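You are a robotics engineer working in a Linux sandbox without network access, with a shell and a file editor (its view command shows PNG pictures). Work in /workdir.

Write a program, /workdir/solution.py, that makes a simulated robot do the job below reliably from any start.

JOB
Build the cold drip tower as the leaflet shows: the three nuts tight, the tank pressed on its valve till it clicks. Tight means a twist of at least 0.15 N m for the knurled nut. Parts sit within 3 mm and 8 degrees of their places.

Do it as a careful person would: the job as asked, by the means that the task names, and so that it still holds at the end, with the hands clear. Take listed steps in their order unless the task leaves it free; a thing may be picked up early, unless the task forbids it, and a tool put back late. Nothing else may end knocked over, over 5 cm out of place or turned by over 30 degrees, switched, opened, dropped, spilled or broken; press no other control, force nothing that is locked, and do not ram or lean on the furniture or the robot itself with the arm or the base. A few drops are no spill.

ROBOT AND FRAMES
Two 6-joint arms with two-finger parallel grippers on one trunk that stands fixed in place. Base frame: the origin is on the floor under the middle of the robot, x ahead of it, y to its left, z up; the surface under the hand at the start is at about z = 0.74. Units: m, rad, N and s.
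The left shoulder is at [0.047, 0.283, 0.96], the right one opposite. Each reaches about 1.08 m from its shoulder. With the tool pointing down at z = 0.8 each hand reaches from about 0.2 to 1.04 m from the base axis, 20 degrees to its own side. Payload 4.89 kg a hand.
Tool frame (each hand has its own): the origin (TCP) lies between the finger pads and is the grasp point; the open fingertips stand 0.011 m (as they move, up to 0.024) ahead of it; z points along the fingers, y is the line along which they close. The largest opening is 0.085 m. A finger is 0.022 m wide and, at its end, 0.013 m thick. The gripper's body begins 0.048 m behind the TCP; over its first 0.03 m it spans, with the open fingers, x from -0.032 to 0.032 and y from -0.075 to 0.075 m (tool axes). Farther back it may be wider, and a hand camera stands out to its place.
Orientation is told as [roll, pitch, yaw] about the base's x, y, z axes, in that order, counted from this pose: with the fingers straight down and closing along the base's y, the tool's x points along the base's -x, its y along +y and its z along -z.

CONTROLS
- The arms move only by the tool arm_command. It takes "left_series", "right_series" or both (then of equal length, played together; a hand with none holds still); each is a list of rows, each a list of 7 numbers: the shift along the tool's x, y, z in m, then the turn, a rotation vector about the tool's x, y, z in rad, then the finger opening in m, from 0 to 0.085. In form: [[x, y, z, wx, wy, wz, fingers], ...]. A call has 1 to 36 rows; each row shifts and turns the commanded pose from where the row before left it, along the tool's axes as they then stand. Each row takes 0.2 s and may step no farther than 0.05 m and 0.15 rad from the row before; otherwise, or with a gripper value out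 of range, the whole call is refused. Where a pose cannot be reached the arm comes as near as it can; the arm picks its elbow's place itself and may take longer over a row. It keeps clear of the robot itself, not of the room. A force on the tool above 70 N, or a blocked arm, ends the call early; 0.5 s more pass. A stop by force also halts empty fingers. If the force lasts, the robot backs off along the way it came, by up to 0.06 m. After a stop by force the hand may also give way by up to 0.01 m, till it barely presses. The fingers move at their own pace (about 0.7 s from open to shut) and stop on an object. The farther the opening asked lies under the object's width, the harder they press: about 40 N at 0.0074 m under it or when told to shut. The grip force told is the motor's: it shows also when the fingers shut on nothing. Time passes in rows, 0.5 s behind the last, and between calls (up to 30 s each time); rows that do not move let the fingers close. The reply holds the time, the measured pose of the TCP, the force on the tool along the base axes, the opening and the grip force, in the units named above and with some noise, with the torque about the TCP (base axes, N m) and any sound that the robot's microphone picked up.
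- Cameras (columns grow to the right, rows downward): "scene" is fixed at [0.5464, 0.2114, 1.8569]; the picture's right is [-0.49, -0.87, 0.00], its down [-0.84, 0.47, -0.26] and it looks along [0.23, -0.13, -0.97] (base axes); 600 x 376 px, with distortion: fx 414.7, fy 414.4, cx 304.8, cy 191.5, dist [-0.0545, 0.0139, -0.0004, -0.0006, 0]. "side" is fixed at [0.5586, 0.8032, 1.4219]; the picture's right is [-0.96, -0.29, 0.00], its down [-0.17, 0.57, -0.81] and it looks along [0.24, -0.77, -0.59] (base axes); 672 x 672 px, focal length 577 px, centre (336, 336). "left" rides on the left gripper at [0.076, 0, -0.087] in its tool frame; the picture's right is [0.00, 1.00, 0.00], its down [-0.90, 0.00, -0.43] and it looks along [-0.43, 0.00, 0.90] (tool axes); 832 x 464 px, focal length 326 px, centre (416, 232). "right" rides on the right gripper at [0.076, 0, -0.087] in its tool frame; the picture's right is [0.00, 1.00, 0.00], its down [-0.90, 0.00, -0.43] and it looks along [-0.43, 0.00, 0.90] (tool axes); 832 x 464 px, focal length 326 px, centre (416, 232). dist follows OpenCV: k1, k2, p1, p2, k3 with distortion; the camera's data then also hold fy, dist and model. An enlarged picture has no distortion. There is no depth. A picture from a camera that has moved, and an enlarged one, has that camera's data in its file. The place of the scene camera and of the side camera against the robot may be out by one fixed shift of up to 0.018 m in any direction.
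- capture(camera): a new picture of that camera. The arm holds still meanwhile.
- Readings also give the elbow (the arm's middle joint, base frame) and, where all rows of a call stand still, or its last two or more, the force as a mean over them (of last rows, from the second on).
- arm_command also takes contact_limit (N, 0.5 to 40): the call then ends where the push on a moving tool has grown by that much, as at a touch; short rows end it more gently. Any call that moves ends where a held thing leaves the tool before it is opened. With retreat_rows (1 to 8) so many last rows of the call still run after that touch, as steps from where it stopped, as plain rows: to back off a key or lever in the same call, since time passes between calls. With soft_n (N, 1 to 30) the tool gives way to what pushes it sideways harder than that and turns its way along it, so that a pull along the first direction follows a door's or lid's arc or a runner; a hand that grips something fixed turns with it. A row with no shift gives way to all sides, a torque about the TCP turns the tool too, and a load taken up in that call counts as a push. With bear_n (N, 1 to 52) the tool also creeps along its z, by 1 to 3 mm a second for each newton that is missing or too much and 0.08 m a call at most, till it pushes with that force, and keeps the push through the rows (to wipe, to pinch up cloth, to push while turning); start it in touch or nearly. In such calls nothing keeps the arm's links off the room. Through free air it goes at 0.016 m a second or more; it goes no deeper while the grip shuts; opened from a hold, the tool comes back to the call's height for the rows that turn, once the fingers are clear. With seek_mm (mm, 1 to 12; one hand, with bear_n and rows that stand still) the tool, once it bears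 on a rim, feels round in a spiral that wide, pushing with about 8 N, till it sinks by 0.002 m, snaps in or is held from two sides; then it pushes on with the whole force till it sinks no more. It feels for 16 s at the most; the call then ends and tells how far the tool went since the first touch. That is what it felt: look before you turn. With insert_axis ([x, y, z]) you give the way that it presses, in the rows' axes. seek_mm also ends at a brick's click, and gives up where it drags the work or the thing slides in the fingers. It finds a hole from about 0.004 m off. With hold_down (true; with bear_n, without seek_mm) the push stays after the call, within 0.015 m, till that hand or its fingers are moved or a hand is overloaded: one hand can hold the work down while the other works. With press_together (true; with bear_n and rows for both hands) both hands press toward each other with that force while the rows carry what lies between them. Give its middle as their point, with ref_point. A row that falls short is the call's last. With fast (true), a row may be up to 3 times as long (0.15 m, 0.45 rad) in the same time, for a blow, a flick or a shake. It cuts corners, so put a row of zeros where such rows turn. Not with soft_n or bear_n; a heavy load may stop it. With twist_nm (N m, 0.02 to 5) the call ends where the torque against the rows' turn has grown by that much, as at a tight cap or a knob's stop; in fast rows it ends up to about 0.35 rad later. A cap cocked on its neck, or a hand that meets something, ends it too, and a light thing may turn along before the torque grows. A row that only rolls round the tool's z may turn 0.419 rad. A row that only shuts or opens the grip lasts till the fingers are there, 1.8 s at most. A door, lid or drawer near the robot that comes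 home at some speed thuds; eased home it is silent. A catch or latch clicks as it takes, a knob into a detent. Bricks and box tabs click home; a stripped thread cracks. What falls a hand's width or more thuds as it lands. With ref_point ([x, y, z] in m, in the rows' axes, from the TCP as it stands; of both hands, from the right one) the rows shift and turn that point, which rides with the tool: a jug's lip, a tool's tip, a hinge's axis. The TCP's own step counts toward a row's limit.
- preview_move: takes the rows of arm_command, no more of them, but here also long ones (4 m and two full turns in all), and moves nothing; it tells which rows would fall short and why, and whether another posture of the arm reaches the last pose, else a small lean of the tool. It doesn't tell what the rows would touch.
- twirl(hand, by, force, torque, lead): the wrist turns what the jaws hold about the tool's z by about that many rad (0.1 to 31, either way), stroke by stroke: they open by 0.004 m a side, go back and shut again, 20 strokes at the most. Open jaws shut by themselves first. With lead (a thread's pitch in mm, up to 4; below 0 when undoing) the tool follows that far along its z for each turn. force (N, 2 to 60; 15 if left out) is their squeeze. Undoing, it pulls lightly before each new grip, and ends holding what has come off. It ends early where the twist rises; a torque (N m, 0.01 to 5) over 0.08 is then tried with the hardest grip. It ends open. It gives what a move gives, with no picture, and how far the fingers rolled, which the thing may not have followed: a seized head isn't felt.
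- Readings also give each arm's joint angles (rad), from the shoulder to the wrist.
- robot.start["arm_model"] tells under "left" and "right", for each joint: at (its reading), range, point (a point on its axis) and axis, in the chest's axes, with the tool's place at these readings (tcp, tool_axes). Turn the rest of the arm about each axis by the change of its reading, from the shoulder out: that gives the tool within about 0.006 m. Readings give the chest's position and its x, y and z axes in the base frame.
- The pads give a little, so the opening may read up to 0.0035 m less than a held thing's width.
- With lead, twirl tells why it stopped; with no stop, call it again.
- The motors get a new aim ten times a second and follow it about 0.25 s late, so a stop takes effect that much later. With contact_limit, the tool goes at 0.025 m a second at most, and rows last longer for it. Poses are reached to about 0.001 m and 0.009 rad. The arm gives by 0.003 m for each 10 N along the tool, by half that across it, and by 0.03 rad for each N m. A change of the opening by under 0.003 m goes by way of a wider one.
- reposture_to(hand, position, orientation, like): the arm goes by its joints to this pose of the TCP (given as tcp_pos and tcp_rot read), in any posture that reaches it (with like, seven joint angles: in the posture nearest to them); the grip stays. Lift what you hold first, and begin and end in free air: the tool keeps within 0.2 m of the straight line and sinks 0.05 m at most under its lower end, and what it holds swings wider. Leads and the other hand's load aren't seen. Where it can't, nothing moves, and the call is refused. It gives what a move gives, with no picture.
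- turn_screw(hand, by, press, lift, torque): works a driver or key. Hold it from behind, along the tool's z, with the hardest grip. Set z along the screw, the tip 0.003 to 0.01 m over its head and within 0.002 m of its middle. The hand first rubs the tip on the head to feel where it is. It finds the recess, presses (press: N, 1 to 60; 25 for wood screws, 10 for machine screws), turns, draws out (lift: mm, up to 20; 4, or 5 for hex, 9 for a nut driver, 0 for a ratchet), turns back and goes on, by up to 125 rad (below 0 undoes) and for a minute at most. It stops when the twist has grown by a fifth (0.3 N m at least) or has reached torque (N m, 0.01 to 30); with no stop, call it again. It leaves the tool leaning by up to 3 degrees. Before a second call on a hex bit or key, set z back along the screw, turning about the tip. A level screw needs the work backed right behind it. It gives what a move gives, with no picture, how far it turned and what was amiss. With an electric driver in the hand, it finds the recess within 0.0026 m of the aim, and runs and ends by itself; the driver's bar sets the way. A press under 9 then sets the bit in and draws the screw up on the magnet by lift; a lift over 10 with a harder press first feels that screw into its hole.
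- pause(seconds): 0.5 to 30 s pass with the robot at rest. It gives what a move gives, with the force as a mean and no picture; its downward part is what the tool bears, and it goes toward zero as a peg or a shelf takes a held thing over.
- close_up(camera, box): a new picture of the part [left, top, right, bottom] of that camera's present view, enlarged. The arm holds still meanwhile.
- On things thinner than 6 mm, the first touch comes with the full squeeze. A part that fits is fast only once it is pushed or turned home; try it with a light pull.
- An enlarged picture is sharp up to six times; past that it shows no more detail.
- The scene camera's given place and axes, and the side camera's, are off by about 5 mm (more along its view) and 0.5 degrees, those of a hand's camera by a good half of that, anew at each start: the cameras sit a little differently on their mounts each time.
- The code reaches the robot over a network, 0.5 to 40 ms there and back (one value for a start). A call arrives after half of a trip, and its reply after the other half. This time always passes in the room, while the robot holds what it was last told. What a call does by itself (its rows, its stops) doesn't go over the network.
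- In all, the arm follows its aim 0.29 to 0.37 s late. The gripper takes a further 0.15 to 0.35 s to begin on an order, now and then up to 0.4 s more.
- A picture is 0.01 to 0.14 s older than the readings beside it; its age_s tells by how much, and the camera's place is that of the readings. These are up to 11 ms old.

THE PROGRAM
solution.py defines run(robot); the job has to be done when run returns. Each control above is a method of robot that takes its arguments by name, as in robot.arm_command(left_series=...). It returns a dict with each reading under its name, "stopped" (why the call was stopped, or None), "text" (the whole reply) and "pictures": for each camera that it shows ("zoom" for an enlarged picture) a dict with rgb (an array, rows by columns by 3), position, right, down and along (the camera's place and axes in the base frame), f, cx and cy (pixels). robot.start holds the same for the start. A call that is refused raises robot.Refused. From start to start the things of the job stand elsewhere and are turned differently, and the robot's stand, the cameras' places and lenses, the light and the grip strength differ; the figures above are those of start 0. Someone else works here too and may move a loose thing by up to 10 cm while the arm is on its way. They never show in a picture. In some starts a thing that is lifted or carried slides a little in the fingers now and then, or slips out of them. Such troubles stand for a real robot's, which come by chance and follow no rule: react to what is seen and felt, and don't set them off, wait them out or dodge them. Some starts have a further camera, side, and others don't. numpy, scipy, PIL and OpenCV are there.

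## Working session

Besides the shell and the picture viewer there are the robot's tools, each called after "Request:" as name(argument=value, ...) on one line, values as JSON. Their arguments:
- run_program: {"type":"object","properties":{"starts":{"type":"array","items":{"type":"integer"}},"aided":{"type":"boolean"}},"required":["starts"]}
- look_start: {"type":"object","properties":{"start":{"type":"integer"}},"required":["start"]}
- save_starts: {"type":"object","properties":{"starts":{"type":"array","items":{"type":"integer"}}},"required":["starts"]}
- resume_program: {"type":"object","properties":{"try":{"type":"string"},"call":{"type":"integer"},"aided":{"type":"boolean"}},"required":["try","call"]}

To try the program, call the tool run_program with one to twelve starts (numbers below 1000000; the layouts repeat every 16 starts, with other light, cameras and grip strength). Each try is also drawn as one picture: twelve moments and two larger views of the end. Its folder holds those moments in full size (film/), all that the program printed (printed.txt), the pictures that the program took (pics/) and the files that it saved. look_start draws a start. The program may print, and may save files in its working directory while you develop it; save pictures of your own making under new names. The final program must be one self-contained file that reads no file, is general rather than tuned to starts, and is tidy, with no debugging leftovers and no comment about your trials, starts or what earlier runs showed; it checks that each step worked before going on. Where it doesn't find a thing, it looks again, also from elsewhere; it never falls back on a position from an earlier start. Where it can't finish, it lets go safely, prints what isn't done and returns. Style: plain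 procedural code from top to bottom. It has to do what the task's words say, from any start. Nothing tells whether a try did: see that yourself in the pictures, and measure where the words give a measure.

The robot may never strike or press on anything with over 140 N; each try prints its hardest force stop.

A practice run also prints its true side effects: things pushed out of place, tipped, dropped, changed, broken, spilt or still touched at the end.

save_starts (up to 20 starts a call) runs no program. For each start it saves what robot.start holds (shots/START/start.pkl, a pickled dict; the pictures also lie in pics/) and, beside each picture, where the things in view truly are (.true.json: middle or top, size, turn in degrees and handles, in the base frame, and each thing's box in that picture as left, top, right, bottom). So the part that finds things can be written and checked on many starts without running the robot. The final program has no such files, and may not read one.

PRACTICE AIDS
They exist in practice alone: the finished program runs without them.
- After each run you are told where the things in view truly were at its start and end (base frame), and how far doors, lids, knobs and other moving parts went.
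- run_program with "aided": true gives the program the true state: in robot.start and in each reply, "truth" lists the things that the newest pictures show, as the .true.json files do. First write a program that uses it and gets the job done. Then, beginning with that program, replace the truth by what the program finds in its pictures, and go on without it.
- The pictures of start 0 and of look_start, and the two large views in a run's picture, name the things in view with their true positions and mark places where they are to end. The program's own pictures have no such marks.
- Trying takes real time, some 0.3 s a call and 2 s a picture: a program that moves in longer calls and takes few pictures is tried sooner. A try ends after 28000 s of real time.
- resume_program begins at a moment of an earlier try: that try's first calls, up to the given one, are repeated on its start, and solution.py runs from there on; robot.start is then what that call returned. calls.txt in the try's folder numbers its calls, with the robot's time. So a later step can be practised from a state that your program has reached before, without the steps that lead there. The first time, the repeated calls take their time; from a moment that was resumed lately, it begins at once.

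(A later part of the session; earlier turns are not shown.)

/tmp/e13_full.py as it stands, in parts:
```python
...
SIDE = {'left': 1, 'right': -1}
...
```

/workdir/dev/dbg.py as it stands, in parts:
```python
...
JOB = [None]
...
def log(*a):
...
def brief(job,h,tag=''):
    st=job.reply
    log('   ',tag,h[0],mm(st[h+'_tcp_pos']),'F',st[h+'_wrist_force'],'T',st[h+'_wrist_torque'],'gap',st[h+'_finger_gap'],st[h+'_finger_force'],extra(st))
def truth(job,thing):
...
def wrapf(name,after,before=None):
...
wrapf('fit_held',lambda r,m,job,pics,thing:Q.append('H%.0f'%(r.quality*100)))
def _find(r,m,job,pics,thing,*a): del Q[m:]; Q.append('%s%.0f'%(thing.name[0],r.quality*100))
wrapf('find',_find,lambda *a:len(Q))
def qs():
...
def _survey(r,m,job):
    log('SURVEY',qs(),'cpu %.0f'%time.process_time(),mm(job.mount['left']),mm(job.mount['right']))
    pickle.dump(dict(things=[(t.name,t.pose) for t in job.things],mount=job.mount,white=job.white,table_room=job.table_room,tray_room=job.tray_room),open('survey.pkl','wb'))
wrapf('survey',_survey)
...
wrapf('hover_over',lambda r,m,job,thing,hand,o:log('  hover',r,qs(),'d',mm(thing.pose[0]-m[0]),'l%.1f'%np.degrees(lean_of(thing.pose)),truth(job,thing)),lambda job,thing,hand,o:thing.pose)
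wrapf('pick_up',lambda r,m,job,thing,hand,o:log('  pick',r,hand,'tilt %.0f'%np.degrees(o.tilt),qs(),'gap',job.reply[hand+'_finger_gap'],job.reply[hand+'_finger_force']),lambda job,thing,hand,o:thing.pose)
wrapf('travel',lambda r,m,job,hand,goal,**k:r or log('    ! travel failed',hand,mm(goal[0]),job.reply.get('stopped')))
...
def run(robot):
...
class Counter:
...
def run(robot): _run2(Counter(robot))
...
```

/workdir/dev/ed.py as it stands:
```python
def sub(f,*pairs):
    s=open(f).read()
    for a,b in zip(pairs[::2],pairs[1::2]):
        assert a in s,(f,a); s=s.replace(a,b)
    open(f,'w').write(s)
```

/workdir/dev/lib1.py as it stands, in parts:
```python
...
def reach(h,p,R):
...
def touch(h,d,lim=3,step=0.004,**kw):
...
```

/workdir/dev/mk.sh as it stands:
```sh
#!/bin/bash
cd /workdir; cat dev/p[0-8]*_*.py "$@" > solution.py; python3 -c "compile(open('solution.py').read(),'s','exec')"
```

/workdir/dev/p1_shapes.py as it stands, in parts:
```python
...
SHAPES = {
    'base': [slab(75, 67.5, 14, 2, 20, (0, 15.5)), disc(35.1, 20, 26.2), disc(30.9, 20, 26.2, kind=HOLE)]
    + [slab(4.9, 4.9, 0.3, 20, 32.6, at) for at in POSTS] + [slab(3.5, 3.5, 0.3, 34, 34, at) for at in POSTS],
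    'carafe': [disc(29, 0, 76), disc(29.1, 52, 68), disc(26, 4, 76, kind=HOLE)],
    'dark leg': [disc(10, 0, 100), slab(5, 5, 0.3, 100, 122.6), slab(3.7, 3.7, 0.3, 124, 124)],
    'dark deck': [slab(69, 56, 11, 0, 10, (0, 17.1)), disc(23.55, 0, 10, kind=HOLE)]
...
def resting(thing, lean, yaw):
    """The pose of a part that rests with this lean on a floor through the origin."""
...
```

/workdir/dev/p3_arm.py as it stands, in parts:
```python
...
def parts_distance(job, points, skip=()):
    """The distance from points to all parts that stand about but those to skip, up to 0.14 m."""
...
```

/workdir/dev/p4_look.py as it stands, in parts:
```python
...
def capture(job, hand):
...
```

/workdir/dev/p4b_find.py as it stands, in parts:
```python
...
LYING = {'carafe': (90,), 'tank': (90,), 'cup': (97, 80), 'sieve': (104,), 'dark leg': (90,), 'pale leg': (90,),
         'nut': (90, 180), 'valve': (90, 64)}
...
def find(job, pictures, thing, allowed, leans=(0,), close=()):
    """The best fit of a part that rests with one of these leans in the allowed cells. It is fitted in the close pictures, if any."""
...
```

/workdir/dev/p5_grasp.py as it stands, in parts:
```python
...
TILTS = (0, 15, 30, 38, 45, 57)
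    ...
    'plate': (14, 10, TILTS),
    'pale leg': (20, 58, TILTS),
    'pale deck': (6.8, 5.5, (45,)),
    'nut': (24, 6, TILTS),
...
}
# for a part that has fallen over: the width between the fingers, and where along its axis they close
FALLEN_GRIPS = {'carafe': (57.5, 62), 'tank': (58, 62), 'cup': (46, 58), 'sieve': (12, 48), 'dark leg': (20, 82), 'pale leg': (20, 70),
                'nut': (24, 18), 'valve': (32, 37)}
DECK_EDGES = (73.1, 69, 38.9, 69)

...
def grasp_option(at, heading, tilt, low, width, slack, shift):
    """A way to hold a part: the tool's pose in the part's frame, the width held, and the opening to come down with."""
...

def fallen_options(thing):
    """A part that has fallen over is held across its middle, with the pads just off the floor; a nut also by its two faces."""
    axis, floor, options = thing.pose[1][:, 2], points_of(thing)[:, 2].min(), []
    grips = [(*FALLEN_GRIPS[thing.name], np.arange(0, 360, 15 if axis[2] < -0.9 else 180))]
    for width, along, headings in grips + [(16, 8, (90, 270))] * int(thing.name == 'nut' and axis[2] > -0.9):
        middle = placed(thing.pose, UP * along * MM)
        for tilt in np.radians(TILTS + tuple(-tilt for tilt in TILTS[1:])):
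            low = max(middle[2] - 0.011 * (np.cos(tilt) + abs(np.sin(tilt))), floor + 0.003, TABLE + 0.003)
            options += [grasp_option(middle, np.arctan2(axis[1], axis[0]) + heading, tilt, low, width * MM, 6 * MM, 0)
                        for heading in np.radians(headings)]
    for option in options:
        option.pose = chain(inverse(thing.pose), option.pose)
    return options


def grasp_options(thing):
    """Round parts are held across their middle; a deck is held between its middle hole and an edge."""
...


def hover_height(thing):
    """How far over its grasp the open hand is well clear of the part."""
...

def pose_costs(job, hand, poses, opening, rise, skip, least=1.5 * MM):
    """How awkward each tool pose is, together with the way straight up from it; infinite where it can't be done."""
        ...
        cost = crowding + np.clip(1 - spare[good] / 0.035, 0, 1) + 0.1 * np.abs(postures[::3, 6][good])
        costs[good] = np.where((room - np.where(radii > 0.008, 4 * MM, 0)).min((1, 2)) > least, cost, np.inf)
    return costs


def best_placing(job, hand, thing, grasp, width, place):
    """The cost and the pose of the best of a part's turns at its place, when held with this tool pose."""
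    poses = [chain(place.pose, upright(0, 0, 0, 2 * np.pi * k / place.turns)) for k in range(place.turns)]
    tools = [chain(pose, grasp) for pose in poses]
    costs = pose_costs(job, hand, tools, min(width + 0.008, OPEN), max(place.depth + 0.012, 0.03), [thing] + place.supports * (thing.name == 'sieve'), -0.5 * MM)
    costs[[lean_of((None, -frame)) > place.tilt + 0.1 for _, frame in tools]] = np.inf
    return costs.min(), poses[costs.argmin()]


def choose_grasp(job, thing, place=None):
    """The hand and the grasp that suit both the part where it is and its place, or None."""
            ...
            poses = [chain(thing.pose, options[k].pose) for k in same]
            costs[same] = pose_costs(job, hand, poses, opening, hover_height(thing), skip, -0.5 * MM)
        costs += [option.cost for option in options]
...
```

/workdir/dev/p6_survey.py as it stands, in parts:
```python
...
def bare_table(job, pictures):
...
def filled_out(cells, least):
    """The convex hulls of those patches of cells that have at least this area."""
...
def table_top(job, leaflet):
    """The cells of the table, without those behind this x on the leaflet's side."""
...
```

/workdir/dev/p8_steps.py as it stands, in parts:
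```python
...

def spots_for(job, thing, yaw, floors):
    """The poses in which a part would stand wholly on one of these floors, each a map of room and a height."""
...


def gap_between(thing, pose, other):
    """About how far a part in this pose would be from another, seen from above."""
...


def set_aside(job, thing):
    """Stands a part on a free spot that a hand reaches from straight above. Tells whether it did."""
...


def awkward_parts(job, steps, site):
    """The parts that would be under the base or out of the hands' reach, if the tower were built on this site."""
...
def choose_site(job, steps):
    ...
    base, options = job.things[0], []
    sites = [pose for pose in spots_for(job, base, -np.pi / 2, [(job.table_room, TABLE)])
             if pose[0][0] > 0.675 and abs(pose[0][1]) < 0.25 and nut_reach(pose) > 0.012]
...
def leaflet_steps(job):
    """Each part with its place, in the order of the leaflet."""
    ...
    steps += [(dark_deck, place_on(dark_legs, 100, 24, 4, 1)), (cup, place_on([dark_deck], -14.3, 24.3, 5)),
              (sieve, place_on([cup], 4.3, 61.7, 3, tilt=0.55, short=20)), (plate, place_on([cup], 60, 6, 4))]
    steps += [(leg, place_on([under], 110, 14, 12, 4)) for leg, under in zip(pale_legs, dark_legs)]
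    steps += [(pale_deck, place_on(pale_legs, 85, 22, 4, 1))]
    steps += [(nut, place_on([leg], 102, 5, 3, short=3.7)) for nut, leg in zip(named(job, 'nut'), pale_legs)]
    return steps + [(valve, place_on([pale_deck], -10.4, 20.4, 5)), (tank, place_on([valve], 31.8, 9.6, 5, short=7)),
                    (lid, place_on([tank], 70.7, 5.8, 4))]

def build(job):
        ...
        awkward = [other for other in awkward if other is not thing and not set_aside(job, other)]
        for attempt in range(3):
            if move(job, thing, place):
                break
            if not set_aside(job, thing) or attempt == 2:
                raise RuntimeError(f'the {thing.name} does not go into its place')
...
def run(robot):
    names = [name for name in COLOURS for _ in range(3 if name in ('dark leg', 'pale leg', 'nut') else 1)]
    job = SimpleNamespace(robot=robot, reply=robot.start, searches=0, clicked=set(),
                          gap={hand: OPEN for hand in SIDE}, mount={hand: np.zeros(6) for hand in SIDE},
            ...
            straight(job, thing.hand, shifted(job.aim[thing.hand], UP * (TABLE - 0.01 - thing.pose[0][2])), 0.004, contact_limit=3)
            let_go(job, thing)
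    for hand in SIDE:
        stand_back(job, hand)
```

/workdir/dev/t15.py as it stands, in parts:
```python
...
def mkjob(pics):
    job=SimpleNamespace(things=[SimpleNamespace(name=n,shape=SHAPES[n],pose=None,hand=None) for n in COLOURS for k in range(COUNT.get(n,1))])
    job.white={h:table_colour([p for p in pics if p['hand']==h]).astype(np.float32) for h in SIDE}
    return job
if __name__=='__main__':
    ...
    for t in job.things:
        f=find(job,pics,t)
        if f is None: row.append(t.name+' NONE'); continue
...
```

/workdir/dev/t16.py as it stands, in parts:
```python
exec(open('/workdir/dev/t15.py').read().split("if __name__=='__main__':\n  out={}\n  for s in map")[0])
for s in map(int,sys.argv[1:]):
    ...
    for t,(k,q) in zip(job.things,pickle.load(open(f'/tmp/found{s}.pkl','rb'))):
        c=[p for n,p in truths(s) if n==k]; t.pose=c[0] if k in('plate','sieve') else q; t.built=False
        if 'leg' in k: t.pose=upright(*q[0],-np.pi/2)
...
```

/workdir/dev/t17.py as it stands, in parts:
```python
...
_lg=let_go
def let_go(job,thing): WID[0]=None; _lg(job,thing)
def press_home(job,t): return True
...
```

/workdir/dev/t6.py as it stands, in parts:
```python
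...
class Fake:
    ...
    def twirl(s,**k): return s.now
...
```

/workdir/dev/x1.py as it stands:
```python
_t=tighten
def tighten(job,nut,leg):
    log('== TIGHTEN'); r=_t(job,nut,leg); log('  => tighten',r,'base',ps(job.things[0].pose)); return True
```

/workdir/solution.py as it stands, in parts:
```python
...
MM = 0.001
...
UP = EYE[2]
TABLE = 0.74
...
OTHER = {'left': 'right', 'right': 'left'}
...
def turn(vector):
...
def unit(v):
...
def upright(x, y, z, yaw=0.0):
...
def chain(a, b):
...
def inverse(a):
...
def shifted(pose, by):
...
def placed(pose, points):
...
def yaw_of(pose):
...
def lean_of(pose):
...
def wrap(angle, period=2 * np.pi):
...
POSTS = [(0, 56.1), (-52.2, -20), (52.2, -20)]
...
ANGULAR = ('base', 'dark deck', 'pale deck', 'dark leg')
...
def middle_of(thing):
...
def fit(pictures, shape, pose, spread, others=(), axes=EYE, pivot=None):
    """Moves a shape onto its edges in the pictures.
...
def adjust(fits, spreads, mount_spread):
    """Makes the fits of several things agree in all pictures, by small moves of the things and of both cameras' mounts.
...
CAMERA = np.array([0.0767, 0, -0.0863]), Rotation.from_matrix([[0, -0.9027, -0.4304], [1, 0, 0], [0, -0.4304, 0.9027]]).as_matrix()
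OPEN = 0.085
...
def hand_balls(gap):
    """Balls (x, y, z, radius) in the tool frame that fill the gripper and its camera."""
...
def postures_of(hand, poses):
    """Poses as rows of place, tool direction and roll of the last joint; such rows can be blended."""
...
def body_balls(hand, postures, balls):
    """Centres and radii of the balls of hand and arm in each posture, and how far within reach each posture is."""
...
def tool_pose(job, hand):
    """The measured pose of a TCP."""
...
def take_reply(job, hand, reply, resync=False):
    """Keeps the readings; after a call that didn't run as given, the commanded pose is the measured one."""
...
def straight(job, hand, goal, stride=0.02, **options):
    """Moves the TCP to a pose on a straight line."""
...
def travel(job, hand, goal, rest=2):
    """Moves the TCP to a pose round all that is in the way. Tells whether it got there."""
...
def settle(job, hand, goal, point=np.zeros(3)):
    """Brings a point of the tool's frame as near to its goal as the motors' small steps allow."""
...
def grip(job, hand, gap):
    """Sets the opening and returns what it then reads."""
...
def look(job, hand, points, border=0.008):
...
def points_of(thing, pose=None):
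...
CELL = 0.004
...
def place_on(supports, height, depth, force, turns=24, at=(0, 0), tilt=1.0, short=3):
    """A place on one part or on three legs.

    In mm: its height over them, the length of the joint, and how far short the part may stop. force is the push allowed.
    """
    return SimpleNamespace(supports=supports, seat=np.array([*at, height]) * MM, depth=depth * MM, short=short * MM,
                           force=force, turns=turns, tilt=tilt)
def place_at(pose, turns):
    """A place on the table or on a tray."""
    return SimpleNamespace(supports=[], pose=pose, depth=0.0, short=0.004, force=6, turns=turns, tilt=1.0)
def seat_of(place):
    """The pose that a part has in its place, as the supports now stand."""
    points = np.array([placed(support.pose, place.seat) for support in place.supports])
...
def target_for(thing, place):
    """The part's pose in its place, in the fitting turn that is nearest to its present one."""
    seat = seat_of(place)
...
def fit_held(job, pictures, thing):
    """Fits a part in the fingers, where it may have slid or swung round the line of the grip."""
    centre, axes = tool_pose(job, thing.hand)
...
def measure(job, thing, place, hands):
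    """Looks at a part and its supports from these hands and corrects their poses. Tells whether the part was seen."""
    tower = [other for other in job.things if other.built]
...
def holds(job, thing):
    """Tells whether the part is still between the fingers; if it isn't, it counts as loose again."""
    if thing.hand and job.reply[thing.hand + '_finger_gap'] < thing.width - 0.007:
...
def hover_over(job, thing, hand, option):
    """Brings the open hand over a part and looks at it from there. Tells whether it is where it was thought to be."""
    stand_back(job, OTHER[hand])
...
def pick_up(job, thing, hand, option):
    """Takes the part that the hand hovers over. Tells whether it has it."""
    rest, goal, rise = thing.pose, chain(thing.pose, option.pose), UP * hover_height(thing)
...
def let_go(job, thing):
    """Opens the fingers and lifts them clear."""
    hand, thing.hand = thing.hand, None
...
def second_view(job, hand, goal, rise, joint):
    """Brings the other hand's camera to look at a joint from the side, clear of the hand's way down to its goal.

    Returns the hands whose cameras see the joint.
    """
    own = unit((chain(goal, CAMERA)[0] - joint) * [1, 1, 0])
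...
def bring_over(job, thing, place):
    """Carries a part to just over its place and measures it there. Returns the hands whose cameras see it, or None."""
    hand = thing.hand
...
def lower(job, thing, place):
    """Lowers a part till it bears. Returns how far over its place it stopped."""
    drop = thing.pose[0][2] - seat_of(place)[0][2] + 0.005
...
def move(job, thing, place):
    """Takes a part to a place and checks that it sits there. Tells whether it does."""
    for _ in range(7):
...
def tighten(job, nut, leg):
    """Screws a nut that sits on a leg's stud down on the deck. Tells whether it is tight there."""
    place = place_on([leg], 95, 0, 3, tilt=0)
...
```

```bash
cd /workdir; cat > dev/p7_handle.py <<'E'
# ---------------------------------------------------------------- places, and measuring a part against its place

def place_on(supports, height, depth, force, turns=24, at=(0, 0), tilt=1.0, short=3, fall=0):
    """A place on one part or on three legs.

    In mm: its height over them, the length of the joint, how far short the part may stop, and how far it must be
    left to slide by itself. force is the push allowed, turns the number of turns in which the part fits.
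    """
    return SimpleNamespace(supports=supports, seat=np.array([*at, height]) * MM, depth=depth * MM, short=(short + fall) * MM,
                           fall=fall * MM, force=force, turns=turns, tilt=tilt)


def place_at(pose, turns):
    """A place on the table or on a tray."""
    return SimpleNamespace(supports=[], pose=pose, depth=0.0, short=0.004, fall=0.0, force=6, turns=turns, tilt=1.0)


def seat_of(place):
    """The pose that a part has in its place, as the supports now stand."""
    points = np.array([placed(support.pose, place.seat) for support in place.supports])
    if len(points) == 3:
        posts = np.column_stack([POSTS, np.zeros(3)]) * MM
        own, seen = posts - posts.mean(0), points - points.mean(0)
        yaw = np.arctan2(np.cross(own, seen)[:, 2].sum(), (own * seen).sum())
        return upright(*(points.mean(0) - turn(UP * yaw) @ posts.mean(0)), yaw)
    return upright(*points[0], yaw_of(place.supports[0].pose)) if len(points) else place.pose


def off_seat(thing, place):
    return chain(inverse(seat_of(place)), thing.pose)


def target_for(thing, place):
    """The part's pose in its place, in the fitting turn that is nearest to its present one."""
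    spin = yaw_of(off_seat(thing, place))
    return chain(seat_of(place), upright(0, 0, 0, spin - wrap(spin, 2 * np.pi / place.turns) * (place.turns < 24)))


def sits(thing, place):
    off = off_seat(thing, place)
    return np.linalg.norm(off[0]) < (0.003 if place.supports else 0.008) and lean_of(off) < 0.08


def fit_held(job, pictures, thing):
    """Fits a part in the fingers, where it may have slid or swung round the line of the grip."""
    centre, axes = tool_pose(job, thing.hand)
    spread = [2.5 * MM, 0.7 * MM, 3 * MM, 0.02, 0.08, 0.03]
    found = fit(pictures, thing.shape, thing.pose, spread, blockers_of(job, [thing]), axes, centre)
    for swing in (-0.25, 0.25, -0.5, 0.5, 0):
        if found.quality < SEEN:
            pose = chain((centre, axes @ turn([0, swing, 0])), thing.grasp)
            other = fit(pictures, thing.shape, pose, np.array(spread) * 1.5, blockers_of(job, [thing]), axes, centre)
            found = other if other.quality > found.quality else found
    return found


def mark_apart(job, pictures, thing, found, shift):
    """Lets each picture find the edges of a fitted part for itself, as two cameras never quite agree."""
    if len(pictures) > 1:
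        fits = [fit([picture], thing.shape, found.pose, [shift] * 3 + [0] * 3, blockers_of(job, [thing])) for picture in pictures]
        found.marks = [mark for one in fits for mark in one.marks]


def measure(job, thing, place, hands):
    """Looks at a part and its supports from these hands and corrects their poses. Tells whether the part was seen."""
    tower = [other for other in job.things if other.built]
    anchors = [other for other in tower if other.name in ANGULAR[:3]][-1:] if place.supports else []
    parts = anchors + [support for support in place.supports if all(support is not anchor for anchor in anchors)]
    points = np.vstack([points_of(other) for other in [thing] + parts])
    pictures = [look(job, hand, points[points[:, 2] > thing.pose[0][2] - 0.06]) for hand in hands]
    own = fit_held(job, pictures, thing) if thing.hand else refit(job, pictures, thing, thing.pose, 1.5 * MM, 0.03, 0.02)
    if own.quality < SEEN:
        return False
    thing.pose, pairs = own.pose, [(thing, own)]
    mark_apart(job, pictures, thing, own, 1.2 * MM)
    for other in parts:
        whole = any(other is anchor for anchor in anchors)
        found = refit(job, pictures, other, other.pose, (1.5 if whole else 0.7) * MM, 0.003, 0.02)
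        if found.quality > SEEN:
            change = chain(found.pose, inverse(other.pose))
            for member in tower if whole else [other]:
                member.pose = chain(change, member.pose)
            if not whole:
                mark_apart(job, pictures, other, found, 0.7 * MM)
            pairs.append((other, found))
    spreads = [[MM, MM, MM, 0.02, 0.02, 0.02]] + [[MM, MM, MM, 0.003, 0.003, 0.02]] * (len(pairs) - 1)
    adjust([found for _, found in pairs], spreads, MOUNT_SPREAD / 8)
    for other, found in pairs:
        other.pose = found.pose
    if thing.hand:
        thing.grasp = chain(inverse(tool_pose(job, thing.hand)), thing.pose)
    return True


# ---------------------------------------------------------------- picking up and putting in

def holds(job, thing):
    """Tells whether the part is still between the fingers; if it isn't, it counts as loose again."""
    if thing.hand and job.reply[thing.hand + '_finger_gap'] < thing.width - 0.007:
        thing.hand = None
    return thing.hand is not None


def hover_over(job, thing, hand, option):
    """Brings the open hand over a part and looks at it from there. Tells whether it is where it was thought to be."""
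    stand_back(job, OTHER[hand])
    job.gap[hand] = option.opening
    if not travel(job, hand, shifted(chain(thing.pose, option.pose), UP * hover_height(thing))):
        stand_back(job, hand)
        thing.barred.append(chain(thing.pose, option.pose))
        return False
    pictures = [look(job, hand, points_of(thing), 0.012)]
    level = upright(*thing.pose[0], yaw_of(thing.pose)) if lean_of(thing.pose) < 0.15 else thing.pose
    near = refit(job, pictures, thing, level, 1.8 * MM, 0.005, 0.03)
    far = refit(job, pictures, thing, thing.pose, 4 * MM, 0.12, 0.1)
    found = far if far.quality > near.quality + 0.05 else near
    if found.quality < SEEN:
        look_again(job, thing)
        return False
    thing.pose = found.pose
    return True


def pick_up(job, thing, hand, option):
    """Takes the part that the hand hovers over. Tells whether it has it."""
    rest, goal, rise = thing.pose, chain(thing.pose, option.pose), UP * hover_height(thing)
    straight(job, hand, shifted(goal, rise), rest=1)
    if not straight(job, hand, shifted(goal, 0.007 * UP), 0.005, rest=1, contact_limit=4):
        settle(job, hand, shifted(goal, 0.007 * UP))
        straight(job, hand, shifted(job.aim[hand], -0.007 * UP), 0.002, contact_limit=3)
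    if tool_pose(job, hand)[0][2] > goal[0][2] + 0.003:
        thing.barred.append(goal)
    elif abs(grip(job, hand, option.width - 0.011) + 0.002 - option.width) < 0.0045:
        thing.hand, thing.width, thing.grasp = hand, option.width, chain(inverse(tool_pose(job, hand)), rest)
        thing.grasp[0][1] = inverse(option.pose)[0][1]
        straight(job, hand, shifted(job.aim[hand], 0.035 * UP), 0.005, rest=2)
        if holds(job, thing):
            return True
        thing.pose = rest
    grip(job, hand, option.opening)
    straight(job, hand, shifted(goal, rise), 0.008)
    return False


def let_go(job, thing, hand):
    """Opens the fingers and lifts them clear."""
    thing.hand = None
    grip(job, hand, thing.width + (0.005 if thing.name == 'pale deck' else 0.009))
    straight(job, hand, shifted(job.aim[hand], UP * hover_height(thing)), 0.008, rest=1)


def second_view(job, hand, goal, rise, joint):
    """Brings the other hand's camera to look at a joint from the side, clear of the hand's way down to its goal.

    Returns the hands whose cameras see the joint.
    """
    own = unit((chain(goal, CAMERA)[0] - joint) * [1, 1, 0])
    lifts = postures_of(hand, [shifted(goal, UP * rise * k) for k in (0, 0.5, 1)])
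    centres, radii, _ = body_balls(hand, lifts, hand_balls(job.gap[hand] + 0.02))
    there = watch(job, OTHER[hand], joint, (12, 22), (0.28, 0.34), lambda way: np.linalg.norm(np.cross(way, own), axis=1),
                  other=(centres.reshape(-1, 3), np.tile(radii, 3)))
    return [hand, OTHER[hand]] if there else [hand]


def bring_over(job, thing, place):
    """Carries a part to just over its place and measures it there. Returns the hands whose cameras see it, or None."""
    hand = thing.hand
    for _ in range(3):
        place.pose = seat_of(place)
        cost, pose = best_placing(job, hand, thing, inverse(thing.grasp), thing.width, place)
        goal, hands = chain(pose, inverse(thing.grasp)), [hand]
        stand_back(job, OTHER[hand])
        if cost == np.inf or not travel(job, hand, shifted(goal, UP * (place.depth + 0.014))) or not holds(job, thing):
            return None
        if place.supports:
            hands = second_view(job, hand, goal, max(place.depth + 0.03, hover_height(thing)), pose[0] + UP * (place.depth + 0.005))
        if measure(job, thing, place, hands) and lean_of(off_seat(thing, place)) < 0.09:
            return hands
    return None


def line_up(job, thing, place, aside):
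    """Holds a part straight over its place, close above the first touch."""
    goal = chain(shifted(target_for(thing, place), UP * (place.depth + 0.0025) + aside), inverse(thing.grasp))
    straight(job, thing.hand, shifted(goal, UP * max(job.aim[thing.hand][0][2] - goal[0][2], 0)), 0.005)
    straight(job, thing.hand, goal, 0.004, rest=1)
    settle(job, thing.hand, goal, thing.grasp[0])


def lower(job, thing, place):
    """Lowers a part till it bears. Returns how far over its place it stopped."""
    way = thing.pose[0][2] - seat_of(place)[0][2] - (place.fall or -0.006)
    straight(job, thing.hand, shifted(job.aim[thing.hand], -UP * way), 0.0012, rest=1, contact_limit=place.force)
    return thing.pose[0][2] - seat_of(place)[0][2]


def put_in(job, thing, place, hands):
    """Sets a held part into its place. Where it catches, it is lifted, measured anew and tried a little to one side;
    a pale leg, whose square socket can't be seen, is turned a little instead.
    """
    for attempt in range(8):
        aside = np.zeros(3)
        if attempt > 1 and thing.name == 'pale leg':
            thing.grasp = chain(thing.grasp, upright(0, 0, 0, 0.26 * np.sign(postures_of(thing.hand, [job.aim[thing.hand]])[0, 6])))
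            thing.pose = chain(tool_pose(job, thing.hand), thing.grasp)
        elif attempt > 1:
            aside = turn(UP * 2.4 * attempt)[0] * (0.6 + 0.15 * attempt) * MM
        line_up(job, thing, place, aside)
        if not holds(job, thing):
            return False
        if place.supports and measure(job, thing, place, hands):
            line_up(job, thing, place, aside)
        if lower(job, thing, place) < place.short:
            return True
        straight(job, thing.hand, shifted(job.aim[thing.hand], UP * (place.depth + 0.006 - off_seat(thing, place)[0][2])), 0.003)
        if holds(job, thing):
            measure(job, thing, place, hands)
    return False


def press_home(job, tank):
    """Presses the tank on the valve, a little harder each time, till it has clicked."""
    for force in (10, 18, 30):
        if tank.name not in job.clicked and holds(job, tank):
            straight(job, tank.hand, shifted(job.aim[tank.hand], -0.01 * UP), 0.001, rest=1, contact_limit=force)


def move(job, thing, place):
    """Takes a part to a place and checks that it sits there. Tells whether it does."""
    for _ in range(8):
        if not holds(job, thing):
            place.pose = seat_of(place)
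            choice = choose_grasp(job, thing, place)
            if choice is None:
                return False
            if not hover_over(job, thing, *choice):
                continue
            if place.supports and sits(thing, place) and (thing.name != 'tank' or 'tank' in job.clicked):
                return True
            if not pick_up(job, thing, *choice):
                continue
        hands = bring_over(job, thing, place)
        if hands and (put_in(job, thing, place, hands) or not holds(job, thing)):
            must_click = thing.name == 'tank' and place.supports
            if must_click:
                press_home(job, thing)
            let_go(job, thing, hands[0])
            thing.pose = target_for(thing, place)
            if lean_of(thing.pose) > 1:
                return True
            if measure(job, thing, place, hands) and sits(thing, place) and (not must_click or 'tank' in job.clicked):
                return True
        elif holds(job, thing):
            return False
        else:
            look_again(job, thing)
    return False


def tighten(job, nut, leg):
    """Screws a nut that sits on a leg's stud down on the deck. Tells whether it is tight there."""
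    place = place_on([leg], 95.5, 0, 3, tilt=0)
    for _ in range(4):
        place.pose = nut.pose = upright(*nut.pose[0])
        choice = choose_grasp(job, nut, place)
        if choice is None:
            return False
        hand, option = choice
        goal, rise, tight = chain(nut.pose, option.pose), hover_height(nut), False
        stand_back(job, OTHER[hand])
        job.gap[hand] = option.opening
        if not travel(job, hand, shifted(goal, UP * rise)):
            nut.barred.append(goal)
            continue
        straight(job, hand, goal, 0.005, rest=1, contact_limit=4)
        settle(job, hand, goal)
        for _ in range(2):
            if not tight:
                take_reply(job, hand, job.robot.twirl(hand=hand, by=26, force=20, torque=0.22, lead=1.0), resync=True)
                tight = 'twist' in job.reply['text']
        if tight:
            ease_back(job, hand, option.width)
        nut.pose = shifted(nut.pose, UP * (job.aim[hand][0][2] - goal[0][2]))
        straight(job, hand, shifted(job.aim[hand], UP * rise), 0.008, rest=1)
        if measure(job, nut, place, second_view(job, hand, job.aim[hand], 0, nut.pose[0] + 0.008 * UP)) and tight and sits(nut, place):
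            return True
    return False


def ease_back(job, hand, width):
    """Tightening twists a leg to the end of the play in its socket; this turns nut and leg together back to the middle."""
    grip(job, hand, width - 0.004)
    straight(job, hand, chain(job.aim[hand], upright(0, 0, 0, -0.11)), 0.0015, rest=2, twist_nm=0.07)
    grip(job, hand, width + 0.012)


E
cat > /tmp/e.py <<'E'
exec(open('/workdir/dev/ed.py').read())
sub('dev/p5_grasp.py',"""    tools = [chain(pose, grasp) for pose in poses]
    costs = pose_costs(job, hand, tools, min(width + 0.008, OPEN), max(place.depth + 0.012, 0.03), [thing] + place.supports * (thing.name == 'sieve'), -0.5 * MM)
""","""    tools = [shifted(chain(pose, grasp), UP * place.fall) for pose in poses]
    costs = pose_costs(job, hand, tools, min(width + 0.008, OPEN), max(place.depth + 0.012 - place.fall, 0.03), [thing])
""","def pose_costs(job, hand, poses, opening, rise, skip, least=1.5 * MM):","def pose_costs(job, hand, poses, opening, rise, skip):",".min((1, 2)) > least,",".min((1, 2)) > -0.5 * MM,","hover_height(thing), skip, -0.5 * MM)","hover_height(thing), skip)")
s=open('dev/p8_steps.py').read()
a=s.index("def spots_for("); b=s.index("def gap_between")
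s=s[:a]+'''def spots_for(thing, rest, floors):
    """The poses in which a part would rest wholly on one of these floors, each a map of room and a height."""
    outside = np.unique(np.round(points_of(thing, rest)[:, :2] / CELL).astype(int), axis=0)
    cells = np.argwhere((np.abs(GRID[::3, ::3, 1]) < 0.5) & (GRID[::3, ::3, 0] < 0.9)) * 3
    poses = []
    for room, height in floors:
        under = np.clip(cells[:, None] + outside, 0, np.array(room.shape) - 1)
        poses += [shifted(rest, GRID[i, j] + UP * (height - TABLE)) for i, j in cells[room[under[..., 0], under[..., 1]].min(1) > 0.007]]
    return poses


'''+s[b:]
a=s.index("def set_aside("); b=s.index("def awkward_parts")
s=s[:a]+'''def put_down(job, thing, rest):
    """Brings a part to rest like this on a free spot that is easy to reach. Tells whether it did."""
    poses = spots_for(thing, rest, [(job.table_room, TABLE), (job.tray_room, TABLE + 0.005)])
    spots = np.array([placed(pose, middle_of(thing)) for pose in poses]) * [1, 1, 0] + UP * (TABLE + 0.021)
    size = max(prism[3] for prism in thing.shape) if lean_of(rest) < 1 else middle_of(thing)[2] + 0.02
    room = parts_distance(job, spots, [thing]) - size
    from_site = np.linalg.norm(spots - placed(job.site, [0, 0.015, 0.021]), axis=1) - size
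    costs = 2 * np.clip(1 - room / 0.06, 0, 1) + 3 * np.clip(1 - from_site / 0.2, 0, 1) + 5 * np.abs(spots[:, 0] - 0.72)
    costs += np.linalg.norm(spots - thing.pose[0], axis=1)
    tried = []
    for k in np.argsort(costs):
        if room[k] > 0.012 and from_site[k] > 0.1 and len(tried) < 8 and all(np.linalg.norm(spots[k] - spot) > 0.06 for spot in tried):
            tried.append(spots[k])
            if move(job, thing, place_at(poses[k], 1 if 'deck' in thing.name else 24)):
                return True
    return False


def set_aside(job, thing):
    """Stands a part on a free spot; one that has fallen and can't be stood up as it lies is laid there. Tells whether it was."""
    if not holds(job, thing) and choose_grasp(job, thing) is None:
        return False
    rests = [upright(0, 0, 0, yaw_of(thing.pose))]
    if thing.name in LYING:
        rests += [shifted(resting(thing, np.radians(LYING[thing.name][0]), yaw), 0.005 * UP) for yaw in (np.pi, np.pi / 2, -np.pi / 2)]
    return any(put_down(job, thing, rest) for rest in rests)


'''+s[b:]
open('dev/p8_steps.py','w').write(s)
sub('dev/p8_steps.py',"spots_for(job, base, -np.pi / 2, [","spots_for(base, upright(0, 0, 0, -np.pi / 2), [",
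"61.7, 3, tilt=0.55, short=20)","61.7, 3, fall=17)","place_on([under], 110, 14, 12, 4))","place_on([under], 110, 14, 12, 4, tilt=0.5))",
"place_on([valve], 31.8, 9.6, 5, short=7)","place_on([valve], 32, 9.6, 5, short=6)","70.7, 5.8, 4","72.8, 5.8, 4",
"""        for attempt in range(3):
            if move(job, thing, place):
                break
            if not set_aside(job, thing) or attempt == 2:""","""        for attempt in range(4):
            if move(job, thing, place):
                break
            if attempt == 3 or not set_aside(job, thing):""",
"searches=0, clicked","searches=0, leaflet=1.03, clicked","            let_go(job, thing)\n","            let_go(job, thing, thing.hand)\n")
sub('dev/dbg.py',"def _find(r,m,job,pics,thing,*a)","def _find(r,m,job,pics,thing,*a,**k)","lambda *a:len(Q))","lambda *a,**k:len(Q))","'tilt %.0f'%np.degrees(o.tilt)","'tilt %.0f w%.0f'%(np.degrees(lean_of((0,-(m[1]@o.pose[1])))),o.width*1000)","table_room=job.table_room,","on_table=job.on_table,table_room=job.table_room,")
E
python3 /tmp/e.py; dev/mk.sh dev/dbg.py; python3 -m pyflakes solution.py 2>&1 | head
```

```text
python3.13: No module named pyflakes
```

```bash
cd /workdir; cat > /tmp/e.py <<'E'
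exec(open('/workdir/dev/ed.py').read())
sub('dev/p7_handle.py',"""        if holds(job, thing):
            measure(job, thing, place, hands)
    return False""","""        if not holds(job, thing):
            return False
        measure(job, thing, place, hands)
    return False""",
"""    for attempt in range(8):
        aside = np.zeros(3)
""","""    unwind = upright(0, 0, 0, -np.copysign(0.26, postures_of(thing.hand, [job.aim[thing.hand]])[0, 6]))
    for attempt in range(8):
        aside = np.zeros(3)
""","""            thing.grasp = chain(thing.grasp, upright(0, 0, 0, 0.26 * np.sign(postures_of(thing.hand, [job.aim[thing.hand]])[0, 6])))
            thing.pose = chain(tool_pose(job, thing.hand), thing.grasp)
""","""            thing.grasp, thing.pose = chain(thing.grasp, unwind), chain(thing.pose, unwind)
""")
sub('dev/p8_steps.py',"for pose in poses]) * [1, 1, 0]","for pose in poses]).reshape(-1, 3) * [1, 1, 0]")
sub('dev/t15.py',"pose=None,hand=None) for n","pose=None,hand=None,built=False,barred=[]) for n","    return job","    job.leaflet=1.03; job.on_table=filled_out(bare_table(job,pics),0.05)\n    return job","f=find(job,pics,t)","f=find(job,pics,t,table_top(job,1.015))")
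E
python3 /tmp/e.py; (python3 dev/t15.py 0 1 2 3 4 5 6 7 > /tmp/o1 2>&1 & python3 dev/t15.py 8 9 10 11 12 13 14 15 > /tmp/o2 2>&1; wait); cat /tmp/o1 /tmp/o2
```

```text
0 17s base 96 dd 96 pd 98 dl 90 dl 93 dl 95 pl 97 pl 98 pl 96 cup 90 cara 96 tank 91? lid 95(5) valv 91 nut 88? nut 90 nut 97? plat 95 siev 97
1 19s base 95 dd 98 pd 95 dl 93 dl 91 dl 91 pl 98 pl 98 pl 96 cup 78 cara 79 tank 89? lid 98 valv 88 nut 100? nut 95? nut 88(5) plat 95 siev 98
2 17s base 95 dd 97 pd 97 dl 94 dl 91(4) dl 92 pl 97 pl 99 pl 97 cup 90(4) cara 96 tank 87? lid 99 valv 95 nut 89? nut 86 nut 100? plat 96 siev 94
3 17s base 95 dd 97 pd 97 dl 90 dl 93 dl 91 pl 97 pl 98 pl 97 cup 88 cara 93 tank 89? lid 89 valv 93 nut 90? nut 91? nut 86 plat 95 siev 96
4 19s base 95 dd 97 pd 97 dl 95 dl 92(4) dl 92 pl 98 pl 96 pl 97 cup 87 cara 84 tank 90? lid 93 valv 95 nut 86 nut 91? nut 92? plat 94 siev 96
5 19s base 93 dd 96(4) pd 98 dl 93 dl 89 dl 92 pl 97 pl 95 pl 93 cup 89 cara 96 tank 93? lid 99 valv 95 nut 86 nut 85? nut 97? plat 94 siev 95
6 19s base 93 dd 97 pd 96 dl 93 dl 90 dl 91 pl 97 pl 97 pl 97 cup 89 cara 94 tank 91? lid 98 valv 95 nut 87? nut 87 nut 85? plat 92 siev 99
7 16s base 93 dd 90 pd 95 dl 95 dl 94 dl 93 pl 98 pl 96 pl 95 cup 90 cara 97 tank 88? lid 99 valv 100(4) nut 86 nut 94? nut 94? plat 96 siev 96
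8 17s base 96 dd 90 pd 94 dl 96 dl 94 dl 93 pl 97 pl 96 pl 96 cup 89 cara 80(4) tank 91? lid 99 valv 94 nut 99? nut 90 nut 88? plat 94 siev 96
9 19s base 97 dd 97 pd 98 dl 90 dl 93 dl 92 pl 96 pl 97 pl 98 cup 91 cara 86 tank 90? lid 94 valv 84 nut 92? nut 89 nut 90? plat 93 siev 95
10 18s base 93 dd 97 pd 98(7) dl 93 dl 91 dl 93 pl 97 pl 98 pl 96 cup 90 cara 84 tank 94? lid 100(4) valv 84 nut 91 nut 83? nut 95? plat 97 siev 96
11 17s base 92 dd 89 pd 93 dl 93 dl 95 dl 93 pl 96 pl 97 pl 94 cup 92 cara 96 tank 90? lid 100 valv 86 nut 87? nut 91(5) nut 93? plat 95 siev 98
12 20s base 90 dd 94 pd 99 dl 90 dl 88 dl 91 pl 98 pl 98 pl 95 cup 87 cara 80 tank 91? lid 95 valv 85 nut 79? nut 81? nut 44(14) plat 94 siev 92(6)
13 22s base 95 dd 95 pd 98 dl 94 dl 92 dl 94 pl 99 pl 99 pl 97 cup 89 cara 92 tank 90? lid 94 valv 90 nut 89 nut 90? nut 86? plat 92 siev 61?
14 19s base 94 dd 96 pd 98 dl 92 dl 89 dl 91 pl 98 pl 97 pl 98 cup 86 cara 89 tank 88? lid 98 valv 87 nut 89 nut 81? nut 94? plat 91 siev 95
15 16s base 97 dd 97 pd 97 dl 93 dl 90 dl 93 pl 97 pl 96 pl 99 cup 90 cara 89 tank 93? lid 100 valv 96 nut 90 nut 84? nut 86? plat 97 siev 98
```

```bash
cd /workdir; sed -i "s/; t.built=False/; t.built=False; t.barred=[]/" dev/t16.py; (python3 dev/t16.py 0 1 2 3 4 5 6 7 > /tmp/o1 2>&1 & python3 dev/t16.py 8 9 10 11 12 13 14 15 > /tmp/o2 2>&1; wait); cat /tmp/o1 /tmp/o2
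```

```text
0 [772.  80. 740.] [('nut', 704, 61)] 7s
1 [796. 128. 740.] [('plate', 803, 190)] 8s
2 [772.  68. 740.] [] 4s
3 [772.  68. 740.] [('nut', 799, 142)] 7s
4 [796. 128. 740.] [] 3s
5 [772.  80. 740.] [] 3s
6 [784.  92. 740.] [] 4s
7 [736.  56. 740.] [] 3s
8 [736. 176. 740.] [('plate', 676, 207)] 7s
9 [736. -16. 740.] [('lid', 673, -41)] 8s
10 [676. -28. 740.] [('plate', 661, -19), ('pale deck', 671, 110)] 7s
11 [736.  56. 740.] [] 4s
12 [760.  68. 740.] [('nut', 1015, 62)] 6s
13 [688. -16. 740.] [] 4s
14 [772.  80. 740.] [('nut', 745, 153)] 6s
15 [772.  80. 740.] [('nut', 721, 21)] 5s
```

```bash
cd /workdir; dev/mk.sh dev/dbg.py; cat > dev/t19.py <<'E'
# dry recovery: python3 dev/t19.py run name nth trials seed
import sys,os,json,glob,pickle
run_,name,nth,N,seed=sys.argv[1],sys.argv[2],int(sys.argv[3]),int(sys.argv[4]),int(sys.argv[5])
sys.argv=['x','%d'%(900+seed)]
exec(open('/workdir/dev/t17.py').read().split('run(Fake())')[0])
def dump_state(*a): pass
def measure(*a): return True
def look(*a,**k): return None
def refit(job,p,t,pose,*a): return SimpleNamespace(pose=pose,quality=0.9,marks=[])
EV=[]
_m=move
def move(job,thing,place):
    r=_m(job,thing,place)
    if r: EV.append('P' if place.supports else ('L' if lean_of(place.pose)>1 else 'U'))
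    return r
rng=np.random.default_rng(seed)
def load():
    n=[int(l.split()[2]) for l in open(f'/workdir/runs/{run_}/log.txt') if 'STATE' in l and l.strip().endswith(name)][nth]
    job=SimpleNamespace(**pickle.load(open(f'/workdir/runs/{run_}/state{n:04d}.pkl','rb')))
    job.robot=Counter(Fake()); job.reply=job.robot.start; job.aim={h:tool_pose(job,h) for h in SIDE}; job.leaflet=1.03; JOB[0]=job
    job.table_room,job.tray_room=job.table_room[-len(GRID):],job.tray_room[-len(GRID):]
    for t in job.things: t.shape=SHAPES[t.name]
    return job
for k in range(N):
    job=load(); steps=leaflet_steps(job); thing,place=[s for s in steps if not s[0].built][0]
    while True:
        lean=rng.choice(LYING[thing.name]); yaw=rng.uniform(0,6.28); at=np.array([rng.uniform(0.63,1.0),rng.uniform(-0.45,0.3),TABLE])
        thing.pose=shifted(resting(thing,np.radians(lean),yaw),at)
        if parts_distance(job,points_of(thing),[thing]).min()>0.004 and points_of(thing)[:,0].min()>0.6: break
    EV.clear(); t0=time.process_time(); ok=False; gap=parts_distance(job,points_of(thing),[thing]).min(); d=np.linalg.norm((at-job.site[0])[:2])
    for attempt in range(4):
        if move(job,thing,place): ok=True; break
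        if attempt==3 or not set_aside(job,thing): break
    print(thing.name,lean,'%3.0f'%np.degrees(yaw),at[:2].round(2),'gap %.3f site %.2f'%(gap,d),''.join(EV),'OK' if ok else 'FAIL','%.0fs'%(time.process_time()-t0),flush=True)
E
(python3 dev/t19.py 025_start42 nut 0 20 1 > /tmp/o1 2>&1 & python3 dev/t19.py 025_start42 'dark leg' 1 20 2 > /tmp/o2 2>&1; wait); cat /tmp/o1 /tmp/o2
```

```text
Traceback (most recent call last):
  File "/workdir/dev/t19.py", line 32, in <module>
    if move(job,thing,place): ok=True; break
       ~~~~^^^^^^^^^^^^^^^^^
  File "/workdir/dev/t19.py", line 13, in move
    r=_m(job,thing,place)
  File "<string>", line 1570, in g
  File "<string>", line 1570, in g
  File "<string>", line 1351, in move
TypeError: let_go() takes 2 positional arguments but 3 were given
Traceback (most recent call last):
  File "/workdir/dev/t19.py", line 32, in <module>
    if move(job,thing,place): ok=True; break
       ~~~~^^^^^^^^^^^^^^^^^
  File "/workdir/dev/t19.py", line 13, in move
    r=_m(job,thing,place)
  File "<string>", line 1570, in g
  File "<string>", line 1570, in g
  File "<string>", line 1351, in move
TypeError: let_go() takes 2 positional arguments but 3 were given
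```

```bash
cd /workdir; sed -i "s/def let_go(job,thing): WID\[0\]=None; _lg(job,thing)/def let_go(job,thing,h): WID[0]=None; _lg(job,thing,h)/" dev/t17.py; (timeout 560 python3 dev/t19.py 025_start42 nut 0 20 1 > /tmp/o1 2>&1 & timeout 560 python3 dev/t19.py 025_start42 'dark leg' 1 20 2 > /tmp/o2 2>&1; wait); cat /tmp/o1 /tmp/o2
```

```text
nut 90 342 [0.68 0.26] gap 0.090 site 0.29 P OK 1s
nut 180 112 [0.79 0.17] gap 0.006 site 0.21 LP OK 3s
nut 90 198 [0.64 0.12] gap 0.071 site 0.17 P OK 1s
nut 90 194 [0.75 0.14] gap 0.036 site 0.17 P OK 1s
nut 90 163 [ 0.68 -0.15] gap 0.031 site 0.13 P OK 2s
nut 90  73 [0.73 0.11] gap 0.044 site 0.14 LP OK 2s
nut 90 175 [0.99 0.27] gap 0.123 site 0.40 P OK 1s
nut 90 261 [ 0.83 -0.24] gap 0.140 site 0.24 P OK 1s
nut 180 349 [ 0.82 -0.36] gap 0.083 site 0.35 LP OK 4s
nut 90 224 [0.92 0.01] gap 0.091 site 0.20  FAIL 0s
nut 180  14 [ 0.83 -0.11] gap 0.013 site 0.13 LP OK 4s
nut 180  22 [0.87 0.19] gap 0.050 site 0.26 LP OK 2s
nut 90  94 [ 0.94 -0.07] gap 0.121 site 0.22 P OK 3s
nut 180 184 [ 0.91 -0.34] gap 0.079 site 0.36 LP OK 3s
nut 180 246 [ 0.92 -0.31] gap 0.113 site 0.34 LP OK 3s
nut 180 289 [ 0.7  -0.39] gap 0.015 site 0.36 LP OK 4s
nut 90 310 [ 0.95 -0.1 ] gap 0.140 site 0.24 LP OK 3s
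nut 180  99 [0.63 0.03] gap 0.028 site 0.11 LP OK 7s
nut 90 301 [ 0.73 -0.29] gap 0.042 site 0.26 P OK 1s
nut 180 230 [0.93 0.27] gap 0.123 site 0.36 LP OK 5s
dark leg 90  94 [0.74 0.16] gap 0.027 site 0.19 P OK 1s
dark leg 90  68 [ 0.65 -0.24] gap 0.024 site 0.23 LP OK 3s
dark leg 90 228 [0.99 0.06] gap 0.060 site 0.28 P OK 1s
dark leg 90 141 [ 0.7  -0.19] gap 0.030 site 0.16 P OK 1s
dark leg 90 114 [ 0.97 -0.1 ] gap 0.057 site 0.26 P OK 3s
dark leg 90  73 [0.96 0.06] gap 0.016 site 0.25  FAIL 0s
dark leg 90 306 [ 0.87 -0.15] gap 0.020 site 0.19  FAIL 0s
dark leg 90 158 [0.96 0.01] gap 0.009 site 0.24 LP OK 3s
dark leg 90  36 [0.64 0.08] gap 0.037 site 0.13 LP OK 3s
dark leg 90 164 [0.96 0.18] gap 0.029 site 0.31 LP OK 2s
dark leg 90 139 [ 0.99 -0.01] gap 0.053 site 0.27 LP OK 2s
dark leg 90 276 [ 0.78 -0.3 ] gap 0.041 site 0.28 P OK 2s
dark leg 90  41 [0.64 0.17] gap 0.061 site 0.22 P OK 1s
dark leg 90 182 [ 0.99 -0.28] gap 0.020 site 0.36  FAIL 0s
dark leg 90 248 [ 0.84 -0.42] gap 0.037 site 0.41 P OK 2s
dark leg 90 107 [0.97 0.14] gap 0.010 site 0.30 P OK 1s
dark leg 90   5 [ 0.74 -0.44] gap 0.012 site 0.41 P OK 3s
dark leg 90 353 [ 0.79 -0.21] gap 0.019 site 0.20 LP OK 4s
dark leg 90  18 [ 0.77 -0.18] gap 0.006 site 0.16  FAIL 0s
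dark leg 90  76 [ 0.79 -0.22] gap 0.015 site 0.21 P OK 3s
```

```bash
cd /workdir; cat > /tmp/e.py <<'E'
exec(open('/workdir/dev/ed.py').read())
s=open('dev/p5_grasp.py').read()
a=s.index("# for a part that has fallen over: the width"); b=s.index("DECK_EDGES =")
s=s[:a]+'''# for a part that has fallen over: the width between the fingers, where on its axis they close, and whether they close along it
FALLEN_GRIPS = {
    'carafe': [(57.5, 62, False)],
    'tank': [(58, 62, False)],
    'cup': [(46, 58, False)],
    'sieve': [(12, 48, False)],
    'dark leg': [(20, 82, False), (20, 50, False), (20, 20, False)],
    'pale leg': [(20, 70, False), (20, 45, False), (20, 20, False)],
    'nut': [(24, 18, False), (16, 8, True)],
    'valve': [(32, 37, False), (32, 26, False)],
}
'''+s[b:]
a=s.index("def fallen_options"); b=s.index("def grasp_options")
s=s[:a]+'''def fallen_options(thing):
    """The ways to hold a part that lies on its side or stands on its head, with the pads just off the floor."""
    axis, floor, options = thing.pose[1][:, 2], max(points_of(thing)[:, 2].min(), TABLE), []
    on_head = axis[2] < -0.9
    for rank, (width, along, lengthwise) in enumerate(FALLEN_GRIPS[thing.name][:1 if on_head else None]):
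        middle = placed(thing.pose, UP * along * MM)
        for tilt in np.radians(TILTS + tuple(-tilt for tilt in TILTS[1:])):
            low = max(middle[2] - 0.011 * (np.cos(tilt) + abs(np.sin(tilt))), floor + 0.003)
            for heading in np.arctan2(axis[1], axis[0]) + np.radians(np.arange(90 * lengthwise, 360, 15 if on_head else 180)):
                options.append(grasp_option(middle, heading, tilt, low, width * MM, 6 * MM, 0))
                options[-1].pose = chain(inverse(thing.pose), options[-1].pose)
                options[-1].cost += rank
    return options


'''+s[b:]
open('dev/p5_grasp.py','w').write(s)
open('dev/x1.py','w').write('''
def yaws(job):
    tr=job.robot.capture(camera='scene').get('truth',[])
    return ' '.join('%s%.0f:%.1f'%(t['name'][0]+t['name'].split()[-1][0],t['centre'][1]*1000,t['yaw']) for t in tr if any(k in t['name'] for k in ('leg','nut','base')))
_eb=ease_back
def ease_back(job,hand,width):
    log('  before',yaws(job))
    grip(job, hand, width - 0.004); brief(job,hand,'grip'); y0=yaw_of(tool_pose(job,hand))
    straight(job, hand, chain(job.aim[hand], upright(0, 0, 0, -0.11)), 0.0015, rest=2, twist_nm=0.07); brief(job,hand,'back %.1f'%np.degrees(wrap(yaw_of(tool_pose(job,hand))-y0)))
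    grip(job, hand, width + 0.012)
    log('  after ',yaws(job))
wrapf('tighten',lambda r,m,job,nut,leg:log('  => tighten',r,yaws(job)),lambda *a:log('== TIGHTEN'))
wrapf('press_home',lambda r,m,job,t:log('  clicked',job.clicked))
''')
E
python3 /tmp/e.py; dev/mk.sh dev/dbg.py; (timeout 560 python3 dev/t19.py 025_start45 valve 0 12 1 > /tmp/o1 2>&1 & timeout 560 python3 dev/t19.py 025_start42 'pale leg' 1 12 2 > /tmp/o2 2>&1; wait); cat /tmp/o1 /tmp/o2;  python3 dev/t19.py 025_start45 sieve 0 6 1; python3 dev/t19.py 025_start45 cup 0 5 1
```

```text
valve 90 342 [0.68 0.26] gap 0.140 site 0.28 P OK 1s
valve 64 112 [0.79 0.17] gap 0.113 site 0.21 P OK 1s
valve 90 194 [0.75 0.14] gap 0.060 site 0.17 LP OK 4s
valve 90 163 [ 0.68 -0.15] gap 0.031 site 0.13 P OK 3s
valve 90  73 [0.73 0.11] gap 0.054 site 0.13 P OK 2s
valve 90 175 [0.99 0.27] gap 0.140 site 0.42 P OK 1s
valve 90 261 [ 0.83 -0.24] gap 0.094 site 0.27 P OK 2s
valve 64 349 [ 0.82 -0.36] gap 0.109 site 0.37 P OK 1s
valve 90 224 [0.92 0.01] gap 0.107 site 0.23 P OK 4s
valve 64  14 [ 0.83 -0.11] gap 0.053 site 0.16 LP OK 5s
valve 64  22 [0.87 0.19] gap 0.140 site 0.27 LP OK 4s
valve 90  94 [ 0.94 -0.07] gap 0.140 site 0.26 P OK 2s
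pale leg 90  94 [0.74 0.16] gap 0.026 site 0.19 P OK 1s
pale leg 90  68 [ 0.65 -0.24] gap 0.040 site 0.23 UP OK 5s
pale leg 90 228 [0.99 0.06] gap 0.060 site 0.28  FAIL 0s
pale leg 90 141 [ 0.7  -0.19] gap 0.047 site 0.16 P OK 4s
pale leg 90 114 [ 0.97 -0.1 ] gap 0.070 site 0.26 UP OK 10s
pale leg 90  73 [0.96 0.06] gap 0.014 site 0.25  FAIL 0s
pale leg 90 306 [ 0.87 -0.15] gap 0.077 site 0.19 LP OK 11s
pale leg 90 158 [0.96 0.01] gap 0.015 site 0.24 LP OK 6s
pale leg 90 122 [ 0.82 -0.29] gap 0.044 site 0.28 UP OK 4s
pale leg 90  36 [0.64 0.08] gap 0.037 site 0.13 UP OK 3s
pale leg 90 164 [0.96 0.18] gap 0.029 site 0.31 UP OK 4s
pale leg 90 139 [ 0.99 -0.01] gap 0.058 site 0.27 UP OK 9s
sieve 104 184 [ 0.98 -0.34] gap 0.052 site 0.44 LLL FAIL 4s
sieve 104 341 [ 0.75 -0.13] gap 0.024 site 0.13 LLL FAIL 4s
sieve 104  10 [ 0.91 -0.05] gap 0.051 site 0.22 LLL FAIL 5s
sieve 104 119 [ 0.92 -0.22] gap 0.016 site 0.31  FAIL 0s
sieve 104 163 [ 0.68 -0.15] gap 0.039 site 0.13 UP OK 4s
sieve 104  73 [0.73 0.11] gap 0.047 site 0.13 UP OK 2s
cup 80 112 [0.79 0.17] gap 0.022 site 0.21 P OK 1s
cup 97 194 [0.75 0.14] gap 0.036 site 0.17 LP OK 2s
cup 97 163 [ 0.68 -0.15] gap 0.024 site 0.13 P OK 2s
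cup 97  73 [0.73 0.11] gap 0.032 site 0.13 P OK 1s
cup 97 175 [0.99 0.27] gap 0.140 site 0.42 P OK 1s
```

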